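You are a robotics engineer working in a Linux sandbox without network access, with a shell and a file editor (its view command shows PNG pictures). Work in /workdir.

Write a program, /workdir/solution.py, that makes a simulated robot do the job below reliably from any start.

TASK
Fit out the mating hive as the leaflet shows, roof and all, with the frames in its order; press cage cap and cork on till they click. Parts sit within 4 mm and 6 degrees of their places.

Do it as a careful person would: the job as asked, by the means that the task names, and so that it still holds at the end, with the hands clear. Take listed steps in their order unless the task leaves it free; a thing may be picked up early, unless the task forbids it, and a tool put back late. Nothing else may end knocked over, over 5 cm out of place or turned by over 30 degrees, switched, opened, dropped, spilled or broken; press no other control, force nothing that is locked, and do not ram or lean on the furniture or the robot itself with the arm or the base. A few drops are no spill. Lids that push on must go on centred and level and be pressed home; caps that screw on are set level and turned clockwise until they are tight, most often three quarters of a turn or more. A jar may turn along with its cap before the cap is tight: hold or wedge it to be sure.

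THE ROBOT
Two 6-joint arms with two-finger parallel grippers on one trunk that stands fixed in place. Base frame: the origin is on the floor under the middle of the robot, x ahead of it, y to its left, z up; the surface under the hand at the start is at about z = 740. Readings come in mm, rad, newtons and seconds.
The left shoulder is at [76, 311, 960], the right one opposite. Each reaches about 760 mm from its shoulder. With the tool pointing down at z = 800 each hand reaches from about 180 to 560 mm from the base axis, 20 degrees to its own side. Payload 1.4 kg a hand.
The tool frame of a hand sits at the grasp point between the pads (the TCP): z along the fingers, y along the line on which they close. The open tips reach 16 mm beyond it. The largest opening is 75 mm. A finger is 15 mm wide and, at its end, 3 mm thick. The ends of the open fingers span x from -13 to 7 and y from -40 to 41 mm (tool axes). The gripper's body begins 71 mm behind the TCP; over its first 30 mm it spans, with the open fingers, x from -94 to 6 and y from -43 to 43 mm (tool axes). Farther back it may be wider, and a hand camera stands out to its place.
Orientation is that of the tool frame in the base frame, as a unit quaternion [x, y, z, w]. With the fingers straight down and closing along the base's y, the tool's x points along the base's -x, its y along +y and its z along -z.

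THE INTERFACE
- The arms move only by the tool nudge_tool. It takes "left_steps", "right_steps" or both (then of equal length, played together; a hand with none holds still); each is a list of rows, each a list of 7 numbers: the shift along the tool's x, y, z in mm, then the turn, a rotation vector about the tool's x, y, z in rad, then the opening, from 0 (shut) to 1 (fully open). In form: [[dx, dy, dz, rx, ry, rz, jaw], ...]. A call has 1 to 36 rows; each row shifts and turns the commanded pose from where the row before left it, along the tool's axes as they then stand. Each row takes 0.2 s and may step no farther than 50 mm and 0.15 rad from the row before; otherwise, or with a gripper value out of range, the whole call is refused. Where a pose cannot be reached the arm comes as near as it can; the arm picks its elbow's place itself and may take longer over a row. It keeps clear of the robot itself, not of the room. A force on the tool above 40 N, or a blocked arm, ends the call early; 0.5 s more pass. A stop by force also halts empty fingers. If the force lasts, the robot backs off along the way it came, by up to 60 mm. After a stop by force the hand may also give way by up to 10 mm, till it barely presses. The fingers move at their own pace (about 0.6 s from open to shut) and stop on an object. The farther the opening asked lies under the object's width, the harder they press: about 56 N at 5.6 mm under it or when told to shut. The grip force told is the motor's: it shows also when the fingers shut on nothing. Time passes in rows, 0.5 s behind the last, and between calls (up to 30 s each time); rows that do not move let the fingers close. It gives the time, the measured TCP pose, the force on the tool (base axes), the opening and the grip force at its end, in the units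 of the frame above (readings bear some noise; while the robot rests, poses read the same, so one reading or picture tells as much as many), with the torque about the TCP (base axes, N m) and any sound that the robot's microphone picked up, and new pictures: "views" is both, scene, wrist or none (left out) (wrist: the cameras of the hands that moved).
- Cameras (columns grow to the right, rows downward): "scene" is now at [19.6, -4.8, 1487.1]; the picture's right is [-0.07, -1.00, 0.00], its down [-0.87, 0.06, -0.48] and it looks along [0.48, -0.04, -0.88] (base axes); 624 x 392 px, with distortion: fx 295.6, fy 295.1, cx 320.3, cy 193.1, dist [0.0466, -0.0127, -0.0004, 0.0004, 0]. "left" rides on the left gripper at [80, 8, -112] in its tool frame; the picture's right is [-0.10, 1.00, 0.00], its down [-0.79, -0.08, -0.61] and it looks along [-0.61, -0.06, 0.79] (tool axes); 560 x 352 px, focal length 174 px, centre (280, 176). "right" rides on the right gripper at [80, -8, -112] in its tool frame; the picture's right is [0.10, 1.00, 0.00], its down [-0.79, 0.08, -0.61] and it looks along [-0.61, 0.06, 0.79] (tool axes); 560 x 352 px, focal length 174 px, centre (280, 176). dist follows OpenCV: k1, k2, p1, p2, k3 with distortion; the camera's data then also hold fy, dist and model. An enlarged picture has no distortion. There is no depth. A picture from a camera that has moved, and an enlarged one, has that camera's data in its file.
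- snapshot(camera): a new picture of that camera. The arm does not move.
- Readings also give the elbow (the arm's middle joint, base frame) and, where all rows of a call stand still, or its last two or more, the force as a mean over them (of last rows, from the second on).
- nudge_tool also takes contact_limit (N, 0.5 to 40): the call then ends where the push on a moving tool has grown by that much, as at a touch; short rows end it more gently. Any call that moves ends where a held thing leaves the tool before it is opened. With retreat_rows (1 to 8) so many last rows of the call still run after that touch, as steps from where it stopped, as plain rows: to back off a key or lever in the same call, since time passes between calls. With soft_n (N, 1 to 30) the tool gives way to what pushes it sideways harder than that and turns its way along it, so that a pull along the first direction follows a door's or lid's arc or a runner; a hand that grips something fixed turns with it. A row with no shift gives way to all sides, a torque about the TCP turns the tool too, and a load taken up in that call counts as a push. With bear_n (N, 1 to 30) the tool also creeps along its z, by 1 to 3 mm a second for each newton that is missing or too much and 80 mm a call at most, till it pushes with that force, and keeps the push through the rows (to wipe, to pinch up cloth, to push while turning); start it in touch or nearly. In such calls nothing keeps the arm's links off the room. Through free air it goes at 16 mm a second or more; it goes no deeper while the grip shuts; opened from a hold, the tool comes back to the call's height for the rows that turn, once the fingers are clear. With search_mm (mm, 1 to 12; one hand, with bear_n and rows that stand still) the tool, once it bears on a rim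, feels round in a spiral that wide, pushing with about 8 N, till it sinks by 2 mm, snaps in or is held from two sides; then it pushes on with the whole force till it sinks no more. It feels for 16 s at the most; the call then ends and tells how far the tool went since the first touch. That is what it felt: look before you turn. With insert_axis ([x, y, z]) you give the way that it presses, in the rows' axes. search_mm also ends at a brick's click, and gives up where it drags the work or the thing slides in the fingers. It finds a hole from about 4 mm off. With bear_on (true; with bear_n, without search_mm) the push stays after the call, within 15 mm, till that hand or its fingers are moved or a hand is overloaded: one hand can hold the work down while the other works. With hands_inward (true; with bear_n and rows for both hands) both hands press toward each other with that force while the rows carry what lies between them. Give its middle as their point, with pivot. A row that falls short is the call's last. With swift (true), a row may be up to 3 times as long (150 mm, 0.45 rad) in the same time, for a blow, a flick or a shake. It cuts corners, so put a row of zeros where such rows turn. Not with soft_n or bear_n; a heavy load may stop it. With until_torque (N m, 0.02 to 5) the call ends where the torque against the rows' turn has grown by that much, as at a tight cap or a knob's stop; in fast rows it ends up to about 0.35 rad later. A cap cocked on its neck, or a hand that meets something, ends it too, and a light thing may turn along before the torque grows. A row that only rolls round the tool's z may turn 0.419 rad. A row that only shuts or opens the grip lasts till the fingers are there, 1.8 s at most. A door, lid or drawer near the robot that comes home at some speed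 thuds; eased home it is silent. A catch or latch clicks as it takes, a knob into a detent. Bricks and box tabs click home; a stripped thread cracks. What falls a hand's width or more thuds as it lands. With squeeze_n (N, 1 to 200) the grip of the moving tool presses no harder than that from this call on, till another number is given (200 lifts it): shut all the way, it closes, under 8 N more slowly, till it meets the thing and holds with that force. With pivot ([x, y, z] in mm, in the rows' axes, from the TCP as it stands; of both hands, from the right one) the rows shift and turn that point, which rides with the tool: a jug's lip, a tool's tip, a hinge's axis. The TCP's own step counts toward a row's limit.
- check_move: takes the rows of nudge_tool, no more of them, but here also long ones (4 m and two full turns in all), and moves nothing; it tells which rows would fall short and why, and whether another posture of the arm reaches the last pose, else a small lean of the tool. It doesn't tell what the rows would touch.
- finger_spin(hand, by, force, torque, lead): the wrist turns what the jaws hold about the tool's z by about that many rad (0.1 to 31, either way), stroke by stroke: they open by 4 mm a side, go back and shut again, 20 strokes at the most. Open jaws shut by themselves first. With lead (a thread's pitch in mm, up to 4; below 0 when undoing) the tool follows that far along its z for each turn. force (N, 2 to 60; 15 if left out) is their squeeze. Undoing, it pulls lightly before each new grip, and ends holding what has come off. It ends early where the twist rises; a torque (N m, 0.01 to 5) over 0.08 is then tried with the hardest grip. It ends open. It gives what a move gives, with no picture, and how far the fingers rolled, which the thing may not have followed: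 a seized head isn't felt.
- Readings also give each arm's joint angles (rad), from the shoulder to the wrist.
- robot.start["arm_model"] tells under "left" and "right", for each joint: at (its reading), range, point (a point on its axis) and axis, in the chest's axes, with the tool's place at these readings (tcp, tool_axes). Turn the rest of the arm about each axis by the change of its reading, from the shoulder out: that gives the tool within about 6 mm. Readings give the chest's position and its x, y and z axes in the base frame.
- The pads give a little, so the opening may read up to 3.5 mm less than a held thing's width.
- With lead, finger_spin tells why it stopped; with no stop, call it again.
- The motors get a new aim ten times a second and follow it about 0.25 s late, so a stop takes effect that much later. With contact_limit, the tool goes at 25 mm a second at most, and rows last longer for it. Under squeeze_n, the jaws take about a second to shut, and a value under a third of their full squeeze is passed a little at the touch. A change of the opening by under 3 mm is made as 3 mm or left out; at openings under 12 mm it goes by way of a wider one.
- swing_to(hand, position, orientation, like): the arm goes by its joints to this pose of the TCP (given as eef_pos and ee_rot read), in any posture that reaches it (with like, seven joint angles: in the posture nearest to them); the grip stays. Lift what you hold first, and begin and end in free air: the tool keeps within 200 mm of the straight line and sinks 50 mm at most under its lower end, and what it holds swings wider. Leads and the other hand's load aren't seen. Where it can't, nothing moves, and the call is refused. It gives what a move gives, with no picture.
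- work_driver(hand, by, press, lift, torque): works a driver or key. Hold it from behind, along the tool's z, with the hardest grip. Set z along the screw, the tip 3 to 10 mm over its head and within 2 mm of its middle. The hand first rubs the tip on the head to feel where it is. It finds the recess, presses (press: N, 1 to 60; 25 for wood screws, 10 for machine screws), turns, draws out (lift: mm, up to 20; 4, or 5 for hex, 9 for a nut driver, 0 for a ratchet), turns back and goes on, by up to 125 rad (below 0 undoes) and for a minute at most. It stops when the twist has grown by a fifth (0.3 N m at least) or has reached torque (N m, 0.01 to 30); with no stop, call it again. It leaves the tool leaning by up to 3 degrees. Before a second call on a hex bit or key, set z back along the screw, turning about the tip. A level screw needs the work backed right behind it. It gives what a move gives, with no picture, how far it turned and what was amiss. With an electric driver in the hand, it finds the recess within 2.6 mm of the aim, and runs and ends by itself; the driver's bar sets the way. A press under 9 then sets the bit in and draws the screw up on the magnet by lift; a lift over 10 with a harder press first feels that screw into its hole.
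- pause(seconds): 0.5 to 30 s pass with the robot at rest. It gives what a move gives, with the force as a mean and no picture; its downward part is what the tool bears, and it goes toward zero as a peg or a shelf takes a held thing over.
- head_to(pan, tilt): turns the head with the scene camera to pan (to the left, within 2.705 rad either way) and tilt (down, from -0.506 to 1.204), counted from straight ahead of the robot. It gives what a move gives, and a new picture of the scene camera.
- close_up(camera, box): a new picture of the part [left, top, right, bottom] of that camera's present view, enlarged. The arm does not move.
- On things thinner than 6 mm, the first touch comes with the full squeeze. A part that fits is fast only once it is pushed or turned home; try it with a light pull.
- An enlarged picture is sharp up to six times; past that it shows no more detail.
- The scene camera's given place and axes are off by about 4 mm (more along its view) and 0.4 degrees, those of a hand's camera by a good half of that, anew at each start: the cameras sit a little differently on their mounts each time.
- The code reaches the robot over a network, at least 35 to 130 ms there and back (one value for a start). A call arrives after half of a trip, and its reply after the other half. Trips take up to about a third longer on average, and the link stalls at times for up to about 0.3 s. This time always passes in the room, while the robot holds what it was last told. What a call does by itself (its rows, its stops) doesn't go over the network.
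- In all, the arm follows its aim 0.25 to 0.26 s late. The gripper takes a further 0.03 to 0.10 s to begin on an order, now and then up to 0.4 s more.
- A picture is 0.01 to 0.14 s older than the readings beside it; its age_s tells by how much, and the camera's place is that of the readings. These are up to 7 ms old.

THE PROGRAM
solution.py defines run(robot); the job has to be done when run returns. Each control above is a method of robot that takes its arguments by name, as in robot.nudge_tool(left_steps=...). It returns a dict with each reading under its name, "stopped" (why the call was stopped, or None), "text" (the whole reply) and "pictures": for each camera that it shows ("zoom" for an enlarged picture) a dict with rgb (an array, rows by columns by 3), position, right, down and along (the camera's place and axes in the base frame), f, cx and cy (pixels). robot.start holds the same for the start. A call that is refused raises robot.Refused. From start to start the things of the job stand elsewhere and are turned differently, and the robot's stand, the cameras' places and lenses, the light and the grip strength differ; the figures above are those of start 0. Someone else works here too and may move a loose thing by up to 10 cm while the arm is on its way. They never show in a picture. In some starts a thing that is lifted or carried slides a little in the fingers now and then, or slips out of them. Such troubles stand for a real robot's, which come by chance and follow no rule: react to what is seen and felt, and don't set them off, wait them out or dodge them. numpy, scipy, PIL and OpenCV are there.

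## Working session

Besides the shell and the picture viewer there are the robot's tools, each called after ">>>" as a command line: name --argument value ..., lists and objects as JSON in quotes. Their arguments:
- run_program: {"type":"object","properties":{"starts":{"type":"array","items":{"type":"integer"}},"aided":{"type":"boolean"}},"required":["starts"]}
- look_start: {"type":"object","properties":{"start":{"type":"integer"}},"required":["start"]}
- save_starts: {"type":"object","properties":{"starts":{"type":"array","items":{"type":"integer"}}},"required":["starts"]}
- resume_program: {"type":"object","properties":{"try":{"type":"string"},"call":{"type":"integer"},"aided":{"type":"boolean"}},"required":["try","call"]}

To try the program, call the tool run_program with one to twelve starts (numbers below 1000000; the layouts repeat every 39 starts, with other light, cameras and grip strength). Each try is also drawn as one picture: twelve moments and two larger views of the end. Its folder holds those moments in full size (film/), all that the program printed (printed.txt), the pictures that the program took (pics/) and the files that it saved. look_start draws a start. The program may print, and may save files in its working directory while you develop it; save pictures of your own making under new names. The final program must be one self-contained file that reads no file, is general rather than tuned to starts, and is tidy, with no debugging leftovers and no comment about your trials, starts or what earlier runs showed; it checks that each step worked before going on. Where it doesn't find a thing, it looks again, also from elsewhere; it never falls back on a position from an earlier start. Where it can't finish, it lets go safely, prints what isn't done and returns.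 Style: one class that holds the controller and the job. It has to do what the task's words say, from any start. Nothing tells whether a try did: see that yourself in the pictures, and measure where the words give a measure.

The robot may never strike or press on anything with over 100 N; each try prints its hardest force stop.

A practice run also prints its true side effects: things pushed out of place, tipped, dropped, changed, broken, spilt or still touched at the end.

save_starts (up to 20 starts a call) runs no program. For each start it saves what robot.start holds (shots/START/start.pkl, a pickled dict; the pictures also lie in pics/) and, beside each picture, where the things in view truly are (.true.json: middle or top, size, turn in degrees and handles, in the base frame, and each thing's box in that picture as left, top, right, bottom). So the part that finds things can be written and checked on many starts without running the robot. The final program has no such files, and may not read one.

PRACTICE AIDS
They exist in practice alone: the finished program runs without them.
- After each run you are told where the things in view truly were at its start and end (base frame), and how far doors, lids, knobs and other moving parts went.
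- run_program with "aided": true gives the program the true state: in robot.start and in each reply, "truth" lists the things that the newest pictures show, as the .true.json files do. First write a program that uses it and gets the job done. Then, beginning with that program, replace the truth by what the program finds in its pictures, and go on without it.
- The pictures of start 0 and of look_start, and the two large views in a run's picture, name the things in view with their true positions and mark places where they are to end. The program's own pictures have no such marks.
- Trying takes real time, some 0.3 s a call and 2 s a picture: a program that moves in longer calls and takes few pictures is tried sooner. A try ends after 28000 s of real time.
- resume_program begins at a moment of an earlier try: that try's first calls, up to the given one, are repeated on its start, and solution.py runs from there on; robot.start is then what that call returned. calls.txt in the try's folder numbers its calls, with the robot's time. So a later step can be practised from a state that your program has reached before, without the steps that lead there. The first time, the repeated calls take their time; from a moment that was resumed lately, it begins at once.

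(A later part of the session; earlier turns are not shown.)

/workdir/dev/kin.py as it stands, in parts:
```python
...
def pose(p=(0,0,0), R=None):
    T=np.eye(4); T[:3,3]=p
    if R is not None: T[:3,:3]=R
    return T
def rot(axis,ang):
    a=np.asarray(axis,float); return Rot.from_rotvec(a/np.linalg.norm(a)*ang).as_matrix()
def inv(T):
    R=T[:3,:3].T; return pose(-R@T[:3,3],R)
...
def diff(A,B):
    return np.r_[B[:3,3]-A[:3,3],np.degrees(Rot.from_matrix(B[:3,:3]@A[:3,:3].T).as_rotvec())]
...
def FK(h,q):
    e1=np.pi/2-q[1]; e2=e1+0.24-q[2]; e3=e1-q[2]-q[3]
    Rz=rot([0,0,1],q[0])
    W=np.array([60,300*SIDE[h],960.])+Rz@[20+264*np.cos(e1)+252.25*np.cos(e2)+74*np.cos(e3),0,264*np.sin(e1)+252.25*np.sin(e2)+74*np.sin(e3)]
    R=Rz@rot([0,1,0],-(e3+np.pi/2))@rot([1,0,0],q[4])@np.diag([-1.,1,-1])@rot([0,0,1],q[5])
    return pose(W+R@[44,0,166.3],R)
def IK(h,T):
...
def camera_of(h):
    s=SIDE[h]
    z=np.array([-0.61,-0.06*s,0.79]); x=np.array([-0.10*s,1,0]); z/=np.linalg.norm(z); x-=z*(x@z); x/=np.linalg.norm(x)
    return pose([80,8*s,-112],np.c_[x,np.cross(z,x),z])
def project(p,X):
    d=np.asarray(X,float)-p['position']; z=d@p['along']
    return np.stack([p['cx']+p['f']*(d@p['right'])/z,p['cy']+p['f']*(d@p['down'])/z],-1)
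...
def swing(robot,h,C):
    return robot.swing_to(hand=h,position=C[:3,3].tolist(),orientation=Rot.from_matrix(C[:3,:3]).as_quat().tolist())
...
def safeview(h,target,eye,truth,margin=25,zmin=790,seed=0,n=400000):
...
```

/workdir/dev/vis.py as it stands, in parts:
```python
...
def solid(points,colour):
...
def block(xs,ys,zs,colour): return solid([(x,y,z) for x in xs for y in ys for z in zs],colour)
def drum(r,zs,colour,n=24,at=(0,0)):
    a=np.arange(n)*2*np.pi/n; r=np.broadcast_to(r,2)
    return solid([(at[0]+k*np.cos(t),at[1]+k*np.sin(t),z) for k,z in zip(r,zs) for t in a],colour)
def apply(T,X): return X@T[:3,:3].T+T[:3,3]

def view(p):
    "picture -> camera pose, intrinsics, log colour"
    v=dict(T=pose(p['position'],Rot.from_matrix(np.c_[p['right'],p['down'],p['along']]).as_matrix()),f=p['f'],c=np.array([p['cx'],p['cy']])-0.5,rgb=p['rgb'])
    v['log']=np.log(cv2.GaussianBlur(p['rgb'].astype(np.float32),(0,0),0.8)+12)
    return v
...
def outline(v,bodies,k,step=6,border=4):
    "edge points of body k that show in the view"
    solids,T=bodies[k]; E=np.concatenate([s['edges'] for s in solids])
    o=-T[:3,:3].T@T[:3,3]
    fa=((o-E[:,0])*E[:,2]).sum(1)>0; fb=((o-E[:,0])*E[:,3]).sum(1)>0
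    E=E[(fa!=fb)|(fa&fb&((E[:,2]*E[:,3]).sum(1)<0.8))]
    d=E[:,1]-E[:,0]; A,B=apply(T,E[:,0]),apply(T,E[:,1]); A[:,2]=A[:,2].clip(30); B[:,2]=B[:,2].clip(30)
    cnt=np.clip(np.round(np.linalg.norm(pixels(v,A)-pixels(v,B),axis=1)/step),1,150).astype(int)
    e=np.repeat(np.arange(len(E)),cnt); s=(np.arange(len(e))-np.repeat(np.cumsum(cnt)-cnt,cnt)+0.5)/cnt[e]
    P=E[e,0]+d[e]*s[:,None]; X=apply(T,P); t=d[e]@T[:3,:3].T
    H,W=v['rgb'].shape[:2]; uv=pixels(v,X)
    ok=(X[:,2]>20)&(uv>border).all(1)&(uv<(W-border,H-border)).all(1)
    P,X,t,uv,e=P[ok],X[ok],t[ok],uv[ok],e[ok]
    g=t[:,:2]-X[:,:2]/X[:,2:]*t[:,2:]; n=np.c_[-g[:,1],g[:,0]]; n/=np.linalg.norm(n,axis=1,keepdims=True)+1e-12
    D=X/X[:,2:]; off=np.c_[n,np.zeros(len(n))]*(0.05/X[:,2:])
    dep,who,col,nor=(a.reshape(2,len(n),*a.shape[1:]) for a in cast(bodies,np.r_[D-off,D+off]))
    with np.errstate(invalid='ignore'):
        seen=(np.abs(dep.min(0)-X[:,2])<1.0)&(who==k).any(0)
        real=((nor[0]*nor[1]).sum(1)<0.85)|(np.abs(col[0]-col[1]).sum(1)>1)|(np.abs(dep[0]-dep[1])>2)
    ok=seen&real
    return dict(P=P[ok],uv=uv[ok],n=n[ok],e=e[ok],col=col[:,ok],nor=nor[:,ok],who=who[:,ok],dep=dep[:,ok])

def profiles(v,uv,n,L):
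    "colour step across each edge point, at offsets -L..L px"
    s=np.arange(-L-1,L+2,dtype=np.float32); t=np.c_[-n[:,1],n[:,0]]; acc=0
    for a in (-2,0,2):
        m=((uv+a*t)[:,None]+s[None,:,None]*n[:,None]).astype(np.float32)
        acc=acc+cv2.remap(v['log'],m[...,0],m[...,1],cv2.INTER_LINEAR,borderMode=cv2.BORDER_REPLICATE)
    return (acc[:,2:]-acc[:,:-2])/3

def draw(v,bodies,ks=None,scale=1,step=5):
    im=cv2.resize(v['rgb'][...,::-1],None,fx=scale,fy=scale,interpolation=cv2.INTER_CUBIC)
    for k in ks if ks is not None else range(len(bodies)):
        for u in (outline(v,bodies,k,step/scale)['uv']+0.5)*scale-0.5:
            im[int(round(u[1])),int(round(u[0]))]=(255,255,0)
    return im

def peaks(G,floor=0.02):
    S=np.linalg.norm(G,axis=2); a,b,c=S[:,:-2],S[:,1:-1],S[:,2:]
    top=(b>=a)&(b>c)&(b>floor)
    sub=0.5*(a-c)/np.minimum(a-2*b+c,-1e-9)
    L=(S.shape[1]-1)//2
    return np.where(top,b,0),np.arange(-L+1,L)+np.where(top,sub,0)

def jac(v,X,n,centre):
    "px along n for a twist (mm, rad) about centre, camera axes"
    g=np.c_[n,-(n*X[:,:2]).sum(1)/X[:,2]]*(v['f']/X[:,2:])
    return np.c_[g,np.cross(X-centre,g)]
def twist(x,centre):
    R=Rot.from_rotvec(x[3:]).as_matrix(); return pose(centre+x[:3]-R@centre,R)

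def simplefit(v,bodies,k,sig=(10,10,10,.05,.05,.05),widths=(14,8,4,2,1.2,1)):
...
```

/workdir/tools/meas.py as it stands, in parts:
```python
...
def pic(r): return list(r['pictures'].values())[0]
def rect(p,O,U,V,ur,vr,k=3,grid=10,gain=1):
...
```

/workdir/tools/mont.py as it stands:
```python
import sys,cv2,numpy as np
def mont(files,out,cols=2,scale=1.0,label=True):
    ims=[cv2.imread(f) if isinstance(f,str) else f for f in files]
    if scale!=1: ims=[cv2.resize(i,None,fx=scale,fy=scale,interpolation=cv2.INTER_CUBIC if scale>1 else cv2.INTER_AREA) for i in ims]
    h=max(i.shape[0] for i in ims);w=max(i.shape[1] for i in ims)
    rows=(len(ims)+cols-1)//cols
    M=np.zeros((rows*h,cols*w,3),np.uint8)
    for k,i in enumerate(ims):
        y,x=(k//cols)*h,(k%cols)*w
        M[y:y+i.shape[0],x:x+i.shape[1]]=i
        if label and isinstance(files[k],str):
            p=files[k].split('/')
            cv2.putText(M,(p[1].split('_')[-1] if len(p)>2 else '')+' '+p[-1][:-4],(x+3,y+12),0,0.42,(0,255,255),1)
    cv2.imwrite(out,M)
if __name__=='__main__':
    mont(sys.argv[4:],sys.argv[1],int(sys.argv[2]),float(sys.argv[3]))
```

>>> run_program --starts '[22,18]' --aided true

```text
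start 22: the program ran to its end; ended at 98 s after 78 calls; force stops 0; side effects: none; picture: runs/009_start22/film.png
truly, at the start (base frame, mm): hive box middle [489.0, -10.0, 807.0], turned -86.0 degrees; landing board middle [578.0, 219.0, 753.0], turned -44.0 degrees; mouse guard middle [665.0, 462.0, 745.0], turned 43.0 degrees; foundation frame middle [408.0, 384.0, 797.0], turned -83.0 degrees; brood frame middle [417.0, 305.0, 797.0], turned -83.0 degrees; brood frame middle [403.0, 424.0, 797.0], turned -83.0 degrees; honey frame middle [412.0, 344.0, 797.0], turned -83.0 degrees; frame feeder middle [424.0, 250.0, 797.0], turned -83.0 degrees; feeder float middle [323.0, -14.0, 782.0], turned 91.0 degrees; crown board middle [381.0, -372.0, 755.0], turned -92.0 degrees; queen cage middle [415.0, 502.0, 776.0], turned -86.0 degrees; hive roof middle [594.0, -324.0, 773.0], turned -93.0 degrees; cage cap middle [380.0, -207.0, 746.0], turned -179.0 degrees; frame rack middle [414.0, 335.0, 787.0], turned -83.0 degrees; parts block middle [600.0, 360.0, 752.0], turned -90.0 degrees
truly, at the end (base frame, mm): hive box middle [489.0, -10.0, 807.0], turned -86.0 degrees; landing board middle [578.0, 219.0, 753.0], turned -44.0 degrees; mouse guard middle [665.0, 462.0, 745.0], turned 43.0 degrees; foundation frame middle [408.0, 384.0, 797.0], turned -83.0 degrees; brood frame middle [417.0, 305.0, 797.0], turned -83.0 degrees; brood frame middle [403.0, 424.0, 797.0], turned -83.0 degrees; honey frame middle [412.0, 344.0, 797.0], turned -83.0 degrees; frame feeder middle [424.0, 250.0, 797.0], turned -83.0 degrees; feeder float middle [323.0, -14.0, 782.0], turned 91.0 degrees; crown board middle [381.0, -372.0, 755.0], turned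 -92.0 degrees; queen cage middle [415.0, 502.0, 776.0], turned -86.0 degrees; hive roof middle [594.0, -324.0, 773.0], turned -93.0 degrees; cage cap middle [380.0, -207.0, 746.0], turned -179.0 degrees; frame rack middle [414.0, 335.0, 787.0], turned -83.0 degrees; parts block middle [600.0, 360.0, 752.0], turned -90.0 degrees

start 18: the program ran to its end; ended at 110 s after 88 calls; force stops 0; side effects: none; picture: runs/009_start18/film.png
truly, at the start (base frame, mm): hive box middle [588.0, -62.0, 807.0], turned -95.0 degrees; landing board middle [634.0, 175.0, 753.0], turned 55.0 degrees; mouse guard middle [730.0, 394.0, 745.0], turned -97.0 degrees; foundation frame middle [453.0, 297.0, 797.0], turned -93.0 degrees; brood frame middle [448.0, 217.0, 797.0], turned -93.0 degrees; brood frame middle [456.0, 337.0, 797.0], turned -93.0 degrees; honey frame middle [451.0, 257.0, 797.0], turned -93.0 degrees; frame feeder middle [445.0, 162.0, 797.0], turned -93.0 degrees; feeder float middle [439.0, -129.0, 782.0], turned -165.0 degrees; crown board middle [390.0, -391.0, 755.0], turned -80.0 degrees; queen cage middle [329.0, 378.0, 776.0], turned -154.0 degrees; hive roof middle [618.0, -367.0, 773.0], turned -89.0 degrees; cage cap middle [344.0, 66.0, 746.0], turned 42.0 degrees; feed cork middle [389.0, -19.0, 752.0], turned -6.0 degrees; frame rack middle [450.0, 247.0, 787.0], turned -93.0 degrees
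truly, at the end (base frame, mm): hive box middle [588.0, -62.0, 807.0], turned -95.0 degrees; landing board middle [634.0, 175.0, 753.0], turned 55.0 degrees; mouse guard middle [730.0, 394.0, 745.0], turned -97.0 degrees; foundation frame middle [453.0, 297.0, 797.0], turned -93.0 degrees; brood frame middle [448.0, 217.0, 797.0], turned -93.0 degrees; brood frame middle [456.0, 337.0, 797.0], turned -93.0 degrees; honey frame middle [451.0, 257.0, 797.0], turned -93.0 degrees; frame feeder middle [445.0, 162.0, 797.0], turned -93.0 degrees; feeder float middle [439.0, -129.0, 782.0], turned -165.0 degrees; crown board middle [390.0, -391.0, 755.0], turned -80.0 degrees; queen cage middle [329.0, 378.0, 776.0], turned -154.0 degrees; hive roof middle [618.0, -367.0, 773.0], turned -89.0 degrees; cage cap middle [344.0, 66.0, 746.0], turned 42.0 degrees; feed cork middle [389.0, -19.0, 752.0], turned -6.0 degrees; frame rack middle [450.0, 247.0, 787.0], turned -93.0 degrees; parts block middle [600.0, 310.0, 752.0], turned -90.0 degrees
```

```bash
cd /workdir; python3 - <<'E'
import sys; sys.path.insert(0,'/workdir/tools')
from meas import *
d=pickle.load(open('runs/009_start22/data.pkl','rb')); e=pickle.load(open('runs/009_start18/data.pkl','rb'))
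g=lambda d,k:pic(d[k])['rgb'][...,::-1]
mont([g(d,k) for k in ['e1','e2','e3','t1','t2','queen cage w0','queen cage w1','mouse guard w0','mouse guard w1','landing board w1','feed cork w0'] if k in d]+[g(e,'queen cage w1')],'view/b.png',3)
E
```

```text
(no output)
```

View /workdir/view/b.png

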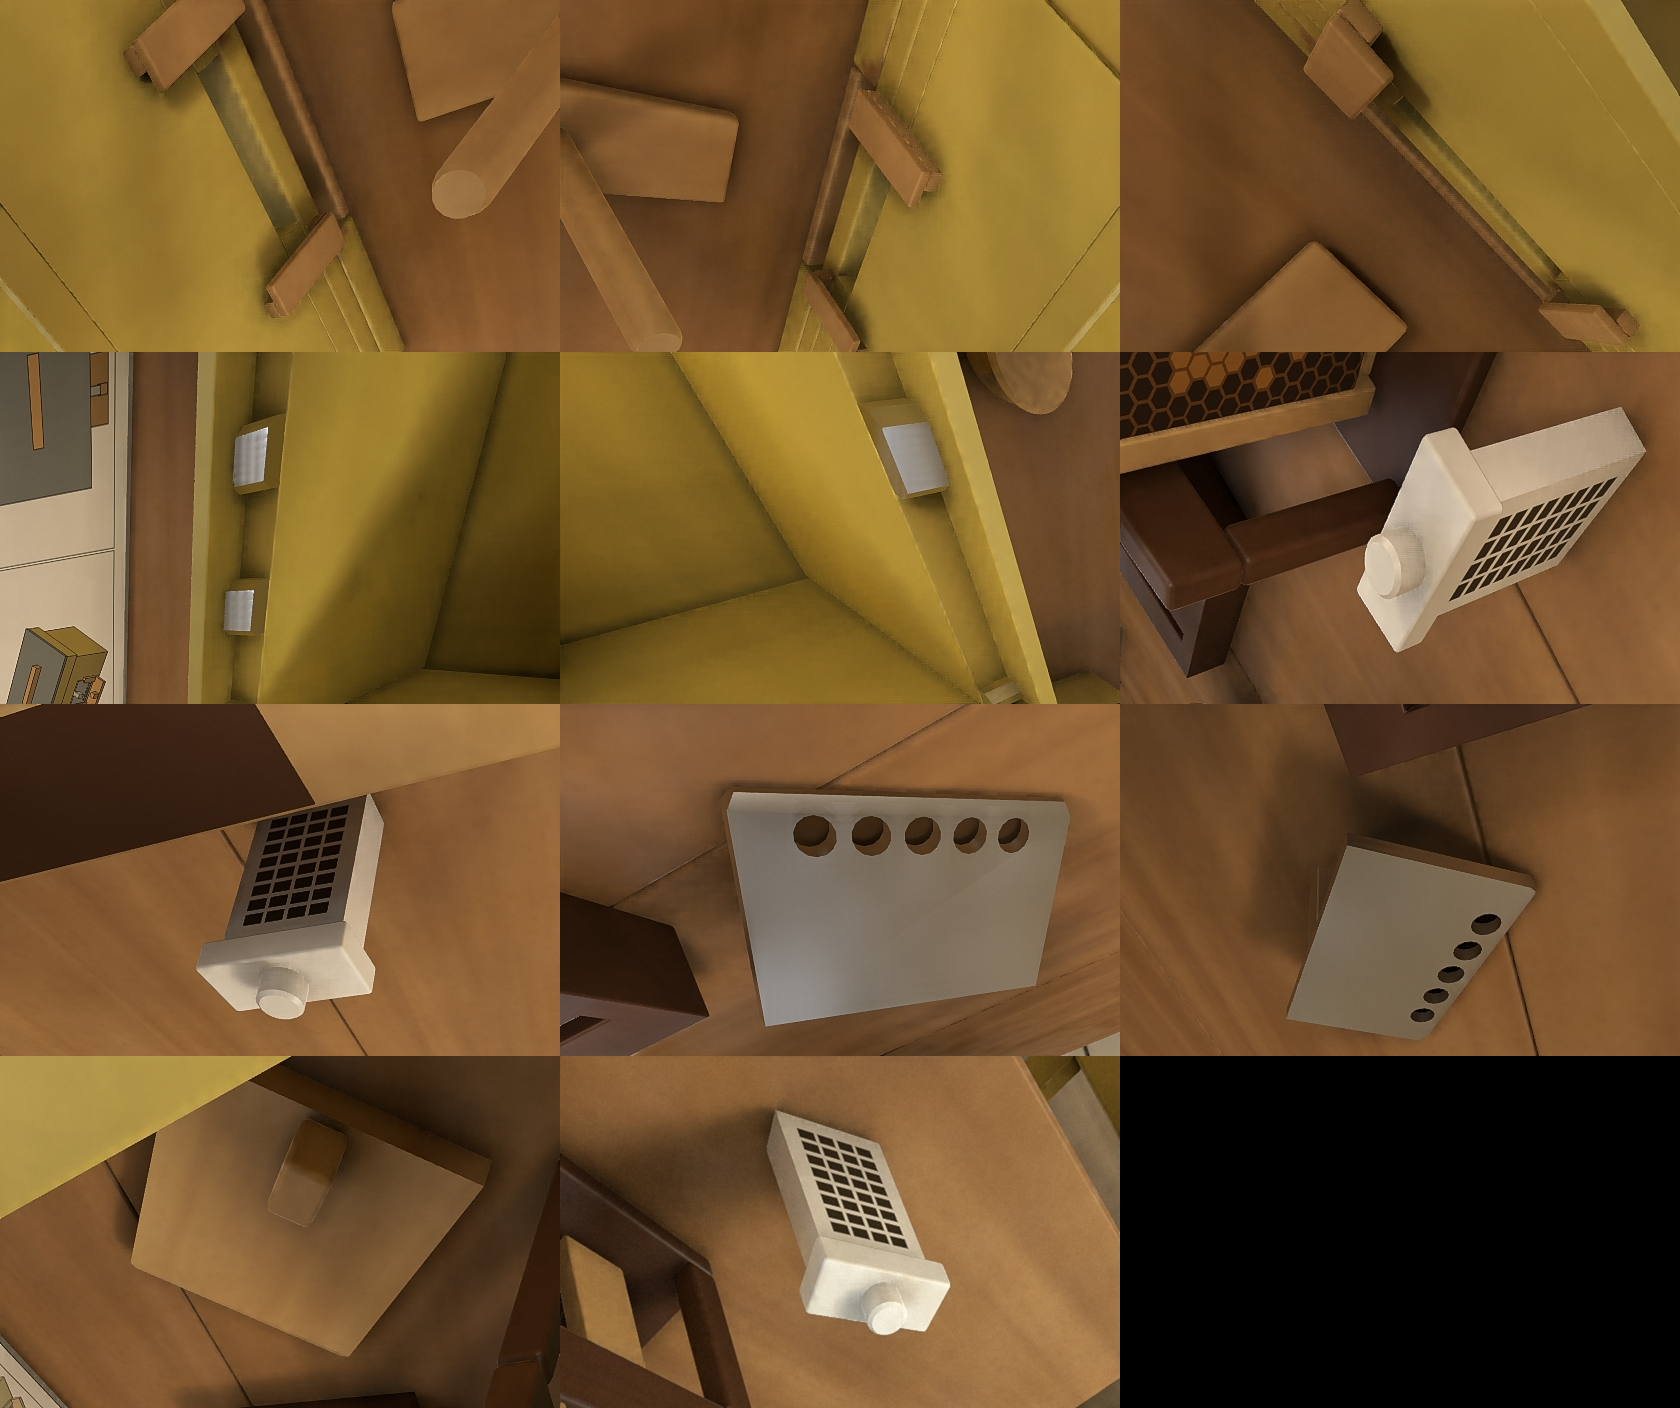

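```bash
cd /workdir; cat >> tools/meas.py <<'E'
from vis import *
def aspic(v,Tc):
    "picture dict whose world is the body's frame"
    C=inv(Tc); return dict(rgb=v['rgb'],position=C[:3,3],right=C[:3,0],down=C[:3,1],along=C[:3,2],f=v['f'],cx=v['c'][0]+.5,cy=v['c'][1]+.5)
def truthpose(d,n,off=(0,0,0),k=0):
    t=[t for t in d['scene']['truth'] if t['name']==n][k]
    return pose([*t['centre'][:2],t['foot_top_z'][0]],rot([0,0,1],np.radians(t['yaw'])))@pose(off)
def gridfit(v,bodies,k,px=30,sig=(10,10,10,.05,.05,.05),widths=(6,3,2,1.2,1)):
    "coarse picture shift first, then the fine fit"
    S,T=bodies[k]; o=outline(v,bodies,k,4); G=np.linalg.norm(profiles(v,o['uv'],o['n'],int(px*1.5)),axis=2)
    G=cv2.GaussianBlur(G/(G+0.15),(9,1),2); L=int(px*1.5)
    sh=np.mgrid[-px:px+1:2,-px:px+1:2].reshape(2,-1).T
    sc=G[np.arange(len(G))[None],np.round(sh@o['n'].T).astype(int).clip(-L,L)+L].mean(1)
    b=sh[sc.argmax()]; z=apply(T,o['P'])[:,2].mean()
    bodies=list(bodies); bodies[k]=(S,pose([*(b*z/v['f']),0])@T)
    return simplefit(v,bodies,k,sig,widths)
E
cat > dev/parts.py <<'E'
from vis import *
YEL=(185,160,50); WOOD=(190,145,90); PLY=(205,170,115); STEEL=(170,170,172); DARK=(75,45,32); GREEN=(60,135,80); WHITE=(215,212,200); RED=(185,35,40); CORK=(175,130,78); GREY=(130,132,138); OAK=(160,105,55)
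pm=lambda a:(-a,a)
def mirror(a,b): return [(a,b),(-b,-a)]
def box(w=66,ledge=122,fl=14):
    S=[block(pm(119),pm(80),(0,fl),YEL)]
    S+=[block(x,pm(80),(fl,135),YEL) for x in mirror(105,119)]
    S+=[block(pm(105),y,(ledge,135),YEL) for y in mirror(75,80)]
    S+=[block(pm(105),y,(fl,ledge),YEL) for y in mirror(w,80)]
    return S
E
python3 - <<'E'
import sys; sys.path.insert(0,'/workdir/tools')
from meas import *
from parts import *
ims=[]
S=box()
d=pickle.load(open(f'runs/009_start18/data.pkl','rb'))
T=truthpose(d,'hive box',(0,4.5,0))
v=view(pic(d['hive box'])); Tc=gridfit(v,[(S,inv(v['T'])@T)],0); p=aspic(v,Tc)
a=[rect(p,(0,-80,0),(1,0,0),(0,0,1),(-65,65),(-10,60),6,5,1.3),rect(p,(0,-89,0),(1,0,0),(0,0,1),(-65,65),(-10,60),6,5,1.3)]
d=pickle.load(open(f'runs/009_start22/data.pkl','rb'))
T=truthpose(d,'hive box',(0,4.5,0))
for key in ('e1','e2'):
    v=view(pic(d[key+'_'])); Tc=gridfit(v,[(S,inv(v['T'])@T)],0,20); print(diff(T,v['T']@Tc).round(1))
    p=aspic(view(pic(d[key])),Tc)
    a+=[rect(p,(0,-80,0),(1,0,0),(0,0,1),(-65,65),(-10,60),6,5,1.3),rect(p,(0,-89,0),(1,0,0),(0,0,1),(-65,65),(-10,60),6,5,1.3)]
mont(a,'view/a.png',2)
E
```

```text
[  8.5 -13.1   3.6   1.2  -1.   -3.8]
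[ 1.4 -1.6 15.8  1.  -2.2 -0.7]
```

View /workdir/view/a.png

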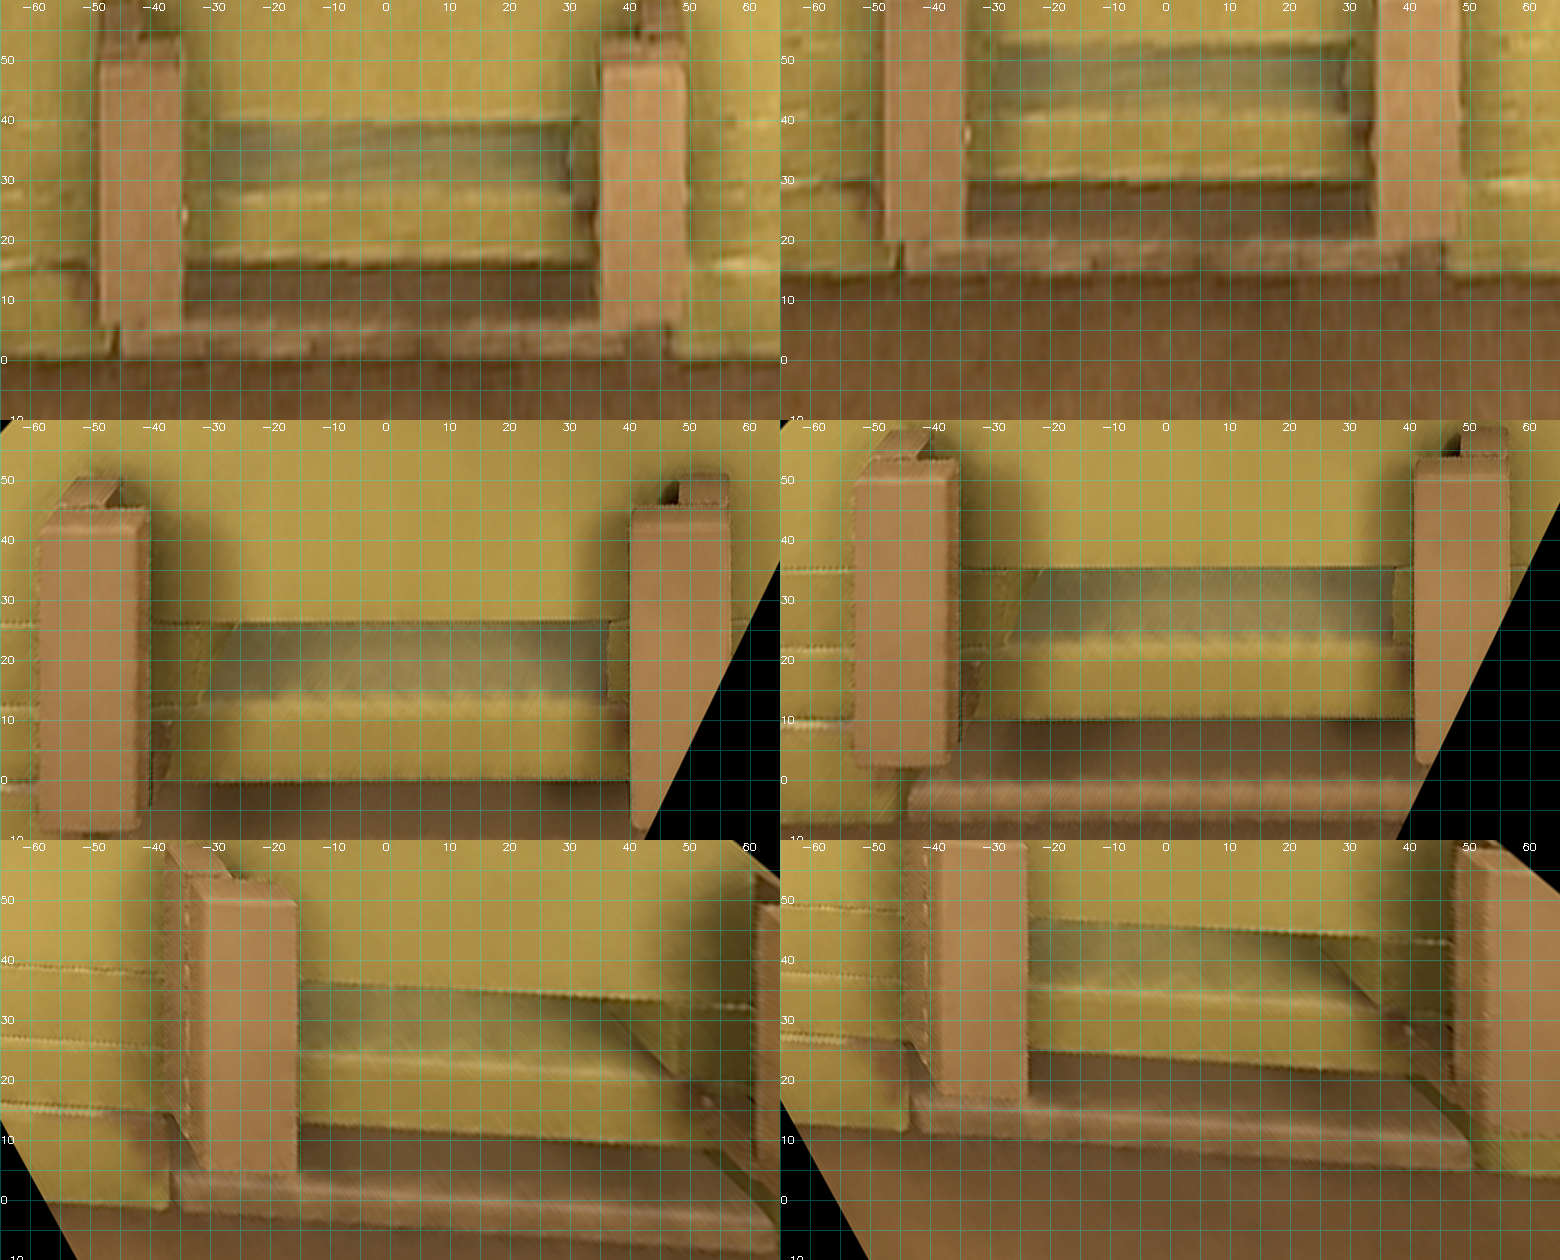

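```bash
cd /workdir; python3 - <<'E'
s=open('dev/vis.py').read()
s=s.replace("    E=E[(fa!=fb)|(fa&fb&((E[:,2]*E[:,3]).sum(1)<0.8))]\n","    keep=np.flatnonzero((fa!=fb)|(fa&fb&((E[:,2]*E[:,3]).sum(1)<0.8))); E=E[keep]\n")
s=s.replace("P,X,t,uv,e=P[ok],X[ok],t[ok],uv[ok],e[ok]","P,X,t,uv,e,s=P[ok],X[ok],t[ok],uv[ok],keep[e[ok]],s[ok]")
s=s.replace("e=e[ok],col","e=e[ok],s=s[ok],col")
open('dev/vis.py','w').write(s)
E
cat > dev/parts.py <<'E'
from vis import *
YEL=(185,160,50); WOOD=(190,145,90); PLY=(205,170,115); STEEL=(170,170,172); DARK=(75,45,32); GREEN=(60,135,80); WHITE=(215,212,200); RED=(185,35,40); CORK=(175,130,78); GREY=(130,132,138); OAK=(160,105,55)
pm=lambda a:(-a,a)
def mirror(a,b): return [(a,b),(-b,-a)]
def box(w=66,ledge=123,fl=28,lip=75,end=105,g0=35,g1=48.5,gz0=19,gz1=63,gy=86,sp=41.5,sill=6,slot=16,sx=46,ent=39,t0=-99,tp=35,tw=5.5,tz=131,tl=102):
    S=[block(pm(119),pm(80),(slot,fl),YEL),block(pm(sx),pm(80),(0,sill),OAK)]
    S+=[block(x,pm(80),(0,slot),YEL) for x in mirror(sx,119)]
    S+=[block(x,pm(80),(fl,135),YEL) for x in mirror(end,119)]
    S+=[block(pm(end),y,(ledge,135),YEL) for y in mirror(lip,80)]
    S+=[block(pm(end),(w,80),(fl,ledge),YEL),block(pm(end),(-80,-w),(ent,ledge),YEL)]
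    S+=[block(x,(-80,-w),(fl,ent),YEL) for x in mirror(30,end)]
    S+=[block(x,(-89,-gy),(gz0,gz1),OAK) for x in mirror(g0,g1)]+[block(x,(-gy,-80),(gz0,gz1),OAK) for x in mirror(sp,g1)]
    for y in mirror(w+.3,lip):
        S+=[block((t0+tp*i-tw,t0+tp*i+tw),y,(ledge,tz),STEEL) for i in range(5)]+[block((tl-2,end),y,(ledge,tz),STEEL)]
    return S
def crown(t=6,rim=8,rib=6,ribz=30,cx=-29,cy=-33,cw=6.5,cl=18,kx=72,ky=44,kw=13,kl=13):
    S=[block(pm(119),y,(0,30),WOOD) for y in mirror(80-rim,80)]+[block(x,pm(80-rim),(0,30),WOOD) for x in mirror(119-rim,119)]
    S=[block(pm(119),y,(t,30),WOOD) for y in mirror(80-rim,80)]+[block(x,pm(80-rim),(t,30),WOOD) for x in mirror(119-rim,119)]
    S+=[block(pm(119-rim),pm(rib),(t,ribz),WOOD)]
    for (y0,y1),x,y,w,l in (((-80,0),cx,cy,cw,cl),((0,80),kx,ky,kw,kl)):
        S+=[block((-119,x-w),(y0,y1),(0,t),PLY),block((x+w,119),(y0,y1),(0,t),PLY),block((x-w,x+w),(y0,y-l),(0,t),PLY),block((x-w,x+w),(y+l,y1),(0,t),PLY)]
    return S
def roof(a=129,b=90,z0=42,z1=45,hx=60,hy=8,hz=66):
    return [block(pm(a),pm(b),(0,z0),YEL),block(pm(129.5),pm(90.5),(z0,z1),GREY),block(pm(hx),pm(hy),(z1,hz),WOOD)]
def frame(tb=84,so=60,si=54,bb=6,sw=9.5,comb=6,lab=35,lw=8.5,label=DARK):
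    S=[block(pm(9.5),pm(73),(tb,94),WOOD),block(pm(sw),pm(si),(0,bb),WOOD),block(pm(comb),pm(si),(bb,tb),(110,70,25)),block(pm(lw),pm(lab),(94,94.2),label)]
    return S+[block(pm(sw),y,(0,tb),WOOD) for y in mirror(si,so)]
def feeder(tb=84,so=58,wi=20,si=55):
    S=[block(x,pm(so),(0,94),GREEN) for x in mirror(wi,23)]+[block(pm(wi),y,(0,94),GREEN) for y in mirror(si,so)]
    return S+[block(pm(23),y,(tb,94),GREEN) for y in mirror(so,73)]+[block(pm(wi),pm(si),(0,3),GREEN)]
def floater(t=4,r=6): return [block(pm(17),pm(52),(0,t),WOOD),drum(r,(t,84),WOOD)]
def cage(bx=5.5,by=16,z0=58,z1=66,r=6,gy=12,g0=8,g1=50):
    return [block(pm(bx),pm(by),(0,z0),WHITE),block(pm(9),pm(20),(z0,z1),WHITE),drum(r,(z1,73),WHITE)]
def cap(r=9.5,h=12): return [drum(r,(0,h),RED)]
def cork(r=17.8,h=24): return [drum(r,(0,h),CORK)]
def landing(t=8,kx=7,k0=-37,k1=-23,w=45,l=39.5): return [block(pm(w),pm(l),(0,t),WOOD),block(pm(kx),(k0,k1),(t,26),WOOD)]
def guard(t=4,h=46,hx=4,hz0=26,hz1=40,ty=24,tz1=56,tz0=44,ty0=26):
    return [block(pm(40),(-t,0),(0,h),STEEL),solid([(x,y,z) for x in pm(hx) for y,z in ((-t,hz0),(-t,hz1),(-ty+6,tz1),(-ty0,tz0))],STEEL)]
def rack(base=4,r0=84,ri=62,ro=74,post=8,by=74):
    return [block(pm(125),pm(by),(0,base),DARK)]+[block(pm(125),y,(r0,94),DARK) for y in mirror(ri,ro)]+[block(x,y,(base,r0),DARK) for y in mirror(ri,ro) for x in mirror(125-post,125)]
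def pblock(): return [block(pm(50),pm(45),(0,24),DARK)]
E
cat > tools/bundle.py <<'E'
from meas import *
from parts import *
import inspect
def defaults(fn): return {k:float(p.default) for k,p in inspect.signature(fn).parameters.items() if np.isscalar(p.default)}
def bundle(fn,views,free=None,iters=5,ws=(3,2,1.5,1,1),psig=3,prior=None):
    "views: list of [view, pose, others, sig]"
    par=defaults(fn); par.update(prior or {}); names=free or list(par); p0=np.array([par[n] for n in names]); m=len(names)
    for w in ws:
        S=fn(**par); E=np.concatenate([s['edges'] for s in S]); dE=[]
        for n in names:
            E2=np.concatenate([s['edges'] for s in fn(**{**par,n:par[n]+0.01})]); dE.append((E2-E)[:,:2]/0.01 if E2.shape==E.shape else 0*E[:,:2])
        dE=np.array(dE); N=m+6*len(views); A=np.zeros((N,N)); b=np.zeros(N); cs=[]
        A[:m,:m]+=np.eye(m)/psig**2; b[:m]+=(p0-[par[n] for n in names])/psig**2
        for i,(v,T,oth,sig) in enumerate(views):
            o=outline(v,[(S,T)]+oth,0,4); X=apply(T,o['P']); c=T[:3,3]; cs.append(c); J=jac(v,X,o['n'],c)
            dP=dE[:,o['e'],0]*(1-o['s'])[None,:,None]+dE[:,o['e'],1]*o['s'][None,:,None]
            Jp=np.einsum('mnk,nk->nm',dP@T[:3,:3].T,J[:,:3])
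            k=max(1,v['f']/c[2]/2.0); ww=w*k
            G,pos=peaks(profiles(v,o['uv'],o['n'],int(2.5*ww)+3)); G=G/(G+0.15); W=G*np.exp(-0.5*(pos/ww)**2); tot=W.sum(1); y=(W*pos).sum(1)/(tot+1e-9); wt=tot/(tot+0.15)/k**2/4
            F=np.zeros((len(J),N)); F[:,:m]=Jp; F[:,m+6*i:m+6*i+6]=J
            A+=F.T@(F*wt[:,None]); b+=F.T@(wt*y); A[m+6*i:m+6*i+6,m+6*i:m+6*i+6]+=np.diag(1/np.array(sig)**2)
        x=np.linalg.solve(A,b)
        for j,n in enumerate(names): par[n]+=x[j]
        for i,vw in enumerate(views): vw[1]=twist(x[m+6*i:m+6*i+6],cs[i])@vw[1]
    sd=np.sqrt(np.diag(np.linalg.inv(A)))
    print(fn.__name__,' '.join('%s=%.1f(%.1f)'%(n,par[n],sd[j]) for j,n in enumerate(names)))
    return par
DATA=[pickle.load(open(f'/workdir/runs/{r}/data.pkl','rb')) for r in ('008_start0','008_start11','009_start18','009_start22')]
def headviews(name,S,off=(0,0,0),key=None,flip=False):
    out=[]
    for d in DATA:
        if (key or name) not in d: continue
        v=view(pic(d[key or name])); T=inv(v['T'])@truthpose(d,name,off); sig=(3,3,1,.004,.004,.004)
        out.append([v,gridfit(v,[(S,T)],0,20,(5,5,2,.01,.01,.01)),[],sig])
    return out
def show(fn,par,views,scale=1.5,pad=25):
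    S=fn(**par); out=[]
    for v,T,oth,_ in views:
        uv=outline(v,[(S,T)],0)['uv']; lo=np.maximum(uv.min(0)-pad,0).astype(int); hi=(uv.max(0)+pad).astype(int)
        k=min(520/(hi[0]-lo[0]),380/(hi[1]-lo[1]),4)
        im=draw(v,[(S,T)]+oth,[0],k,4); out.append(im[int(lo[1]*k):int(hi[1]*k),int(lo[0]*k):int(hi[0]*k)])
    return out
E
python3 - <<'E'
import sys; sys.path.insert(0,'/workdir/tools')
from bundle import *
ims=[]
W=(3,3,2,2,1.5,1.5,1,1)
V=headviews('hive box',box(),(0,4.5,0)); par=bundle(box,V,ws=W); ims+=show(box,par,V)[2:]
for n,fn in (('crown board',crown),('hive roof',roof),('frame feeder',feeder),('feeder float',floater),('queen cage',cage),('cage cap',cap),('feed cork',cork),('landing board',landing),('frame rack',rack)):
    V=headviews(n,fn()); par=bundle(fn,V,ws=W); ims+=show(fn,par,V)[-2:-1] if n!='frame feeder' else show(fn,par,V)[:1]
V=headviews('honey frame',frame(),key='frame rack'); par=bundle(frame,V,ws=W); ims+=show(frame,par,V)[:1]
mont(ims,'view/a.png',3)
E
```

```text
box w=65.5(0.1) ledge=121.0(0.2) fl=27.7(0.3) lip=74.5(0.1) end=104.6(0.1) g0=34.2(0.2) g1=48.0(0.2) gz0=19.0(0.7) gz1=62.5(0.5) gy=86.5(0.5) sp=41.4(0.4) sill=7.2(0.4) slot=16.3(0.4) sx=45.8(0.9) ent=39.4(0.4) t0=-97.7(0.2) tp=35.1(0.1) tw=5.5(0.1) tz=128.9(0.2) tl=103.5(0.3)
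crown t=4.3(0.1) rim=7.5(0.1) rib=5.4(0.1) ribz=27.6(0.2) cx=-26.3(0.2) cy=-37.4(0.3) cw=6.5(0.2) cl=17.8(0.3) kx=75.6(0.2) ky=41.5(0.3) kw=12.5(0.2) kl=12.6(0.3)
roof a=128.4(0.2) b=89.5(0.2) z0=44.7(0.4) z1=44.8(0.3) hx=59.1(0.2) hy=8.7(0.1) hz=64.0(0.4)
feeder tb=83.3(0.3) so=57.9(0.1) wi=19.5(0.0) si=54.5(0.1)
floater t=2.2(0.3) r=5.6(0.1)
cage bx=5.9(0.1) by=16.9(0.1) z0=56.1(0.4) z1=65.1(0.3) r=5.7(0.1) gy=12.0(3.0) g0=8.0(3.0) g1=50.0(3.0)
cap r=9.4(0.1) h=10.7(0.7)
cork r=18.0(0.1) h=21.5(0.6)
landing t=9.0(0.2) kx=6.5(0.2) k0=-37.3(0.2) k1=-22.8(0.2) w=45.0(0.1) l=39.6(0.1)
rack base=5.8(0.3) r0=88.5(0.3) ri=62.8(0.1) ro=74.2(0.1) post=9.7(0.2) by=73.8(0.1)
frame tb=85.1(0.4) so=59.1(0.3) si=53.3(0.4) bb=7.9(0.6) sw=8.5(0.2) comb=7.3(0.4) lab=34.5(0.3) lw=9.3(0.2)
```

View /workdir/view/a.png

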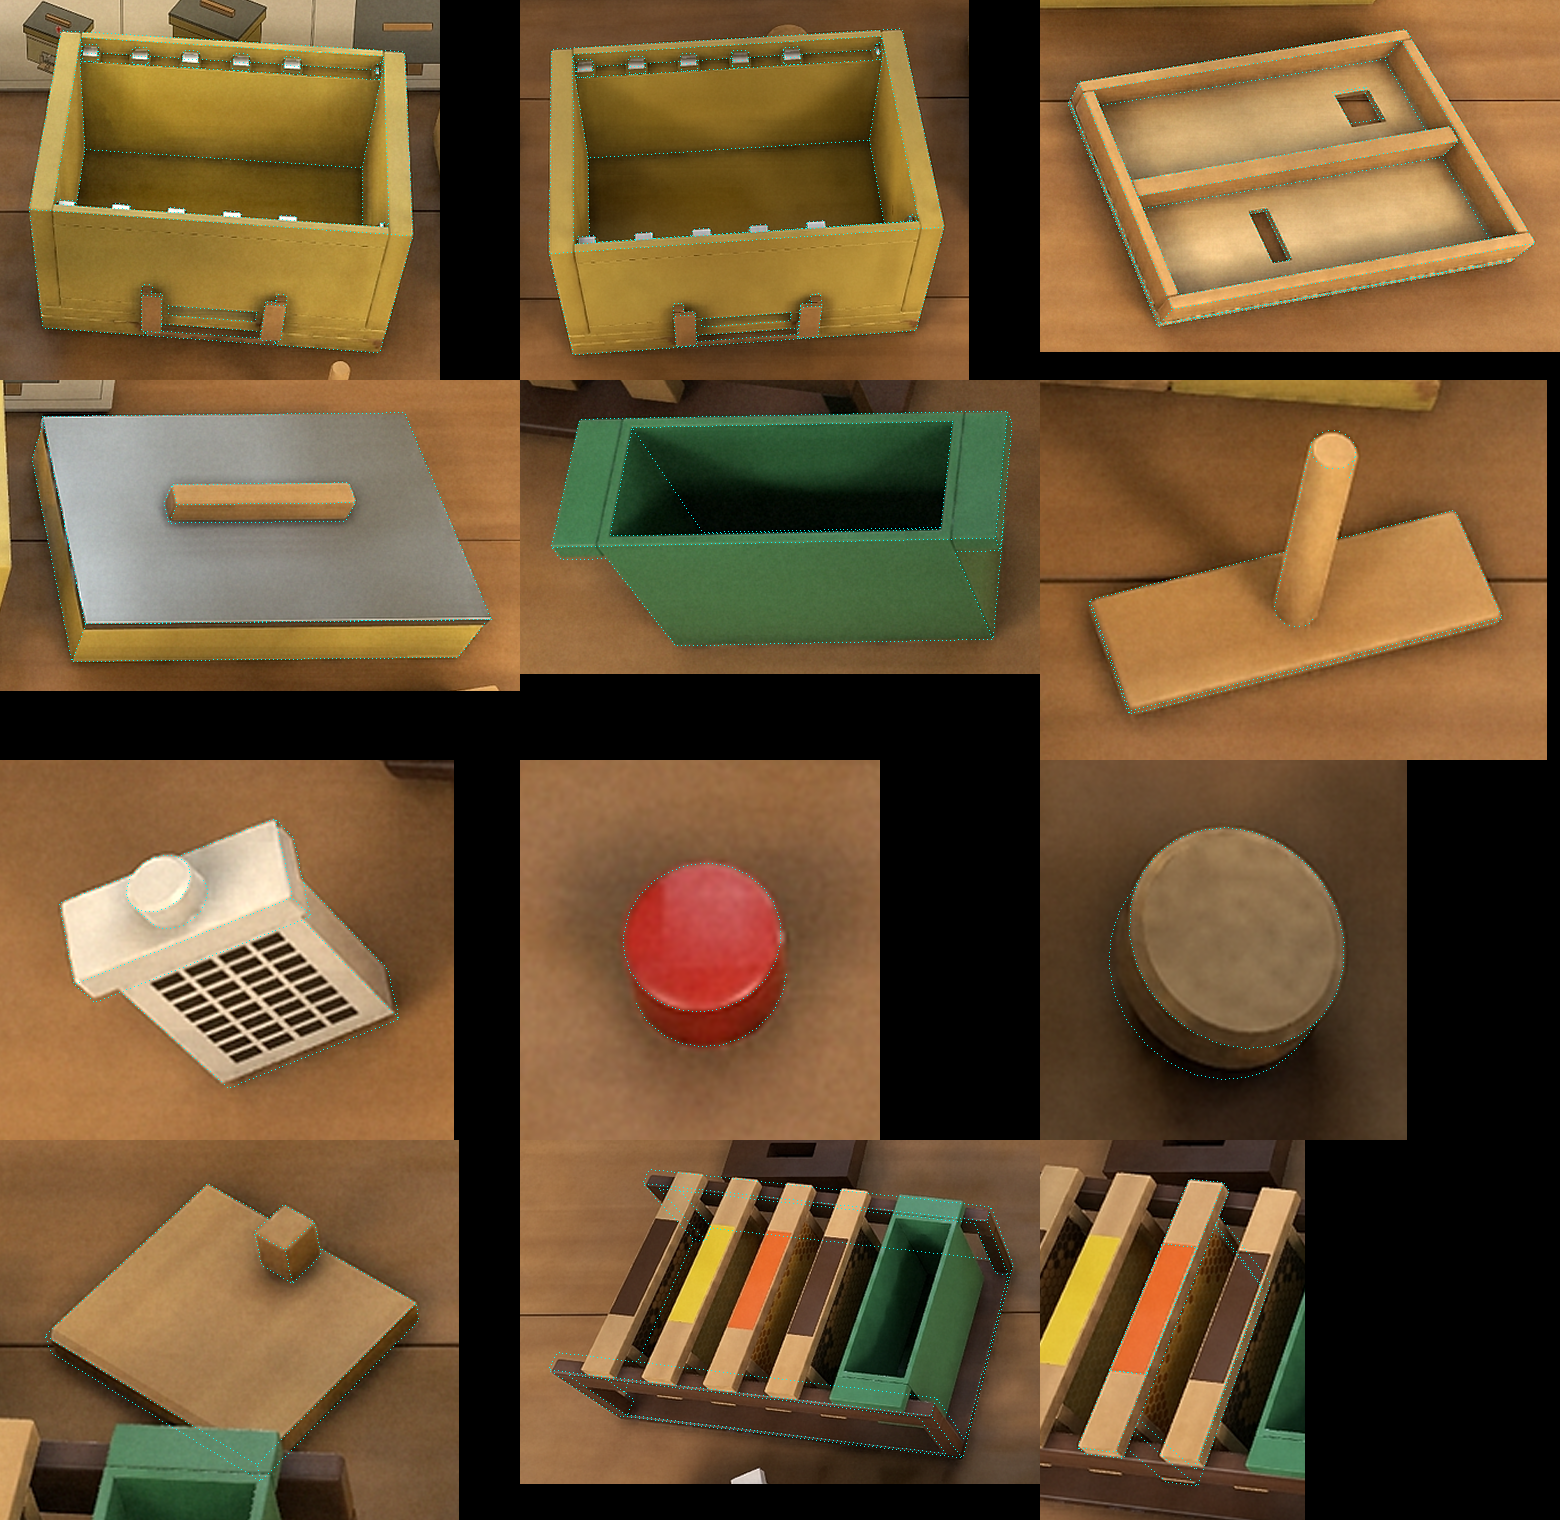

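```bash
cd /workdir
cat > solution.py <<'E'
import sys; sys.path.insert(0,'/workdir/dev')
from kin import *
import pickle,time
def run(robot):
    log=dict(start={k:v for k,v in robot.start.items() if k!='pictures'},tiles=[],wrist=[],moves=[])
    rng=np.random.default_rng(int(robot.start['left_eef_pos'][1]*10))
    robot.swing_to(hand='right',position=[130,-560,1000],orientation=[0,1,0,0])
    robot.swing_to(hand='left',position=[130,560,1000],orientation=[0,1,0,0])
    r=robot.head_to(pan=0,tilt=0.95); pc=r['pictures']['scene']; log['scene']=r; truth=r['truth']
    uv=project(pc,[(x,y,z) for x,y,z in ((300,640,740),(300,-660,740),(190,0,740),(800,0,830))])
    lo,hi=np.maximum(uv.min(0),0),np.minimum(uv.max(0),(624,392))
    w=int(np.ceil(max((hi-lo)[0]/3,(hi-lo)[1]/2*1.6)/8)*8); hh=w*5//8
    l=int(np.clip((lo[0]+hi[0])/2-1.5*w,0,624-3*w)); t=int(np.clip((lo[1]+hi[1])/2-hh,0,392-2*hh))
    for j in range(2):
        for i in range(3): log['tiles'].append(robot.close_up(camera='scene',box=[l+i*w,t+j*hh,l+i*w+w,t+j*hh+hh]))
    th={t['name']:t for t in truth}
    b=np.array(th['hive box']['centre']); k=np.array(th['frame rack']['centre']); c=np.array(th['crown board']['centre'])
    for h,tg,eye in (('left',k+[130,0,-40],k+[110,20,290]),('left',b+[150,60,-60],b+[60,120,270]),('left',b+[-60,0,0],b+[-150,100,230]),
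                     ('right',b+[150,-40,-60],b+[60,-100,270]),('right',c,c+[-30,60,240]),('right',b,b+[-100,-100,230])):
        T=safeview(h,tg,eye,truth,zmin=935,margin=15,seed=int(rng.integers(1000)),n=150000)
        if T is None: continue
        try: swing(robot,h,T)
        except robot.Refused as e: print(e); continue
        log['wrist'].append((h,T,robot.nudge_tool(**{h+'_steps':[[0,0,0,0,0,0,1]]*4},views='wrist')))
        if eye[2]==b[2]+230 and h=='left': robot.swing_to(hand='left',position=[130,560,1000],orientation=[0,1,0,0])
    pickle.dump(log,open('data.pkl','wb'))
E
```

```text
(no output)
```

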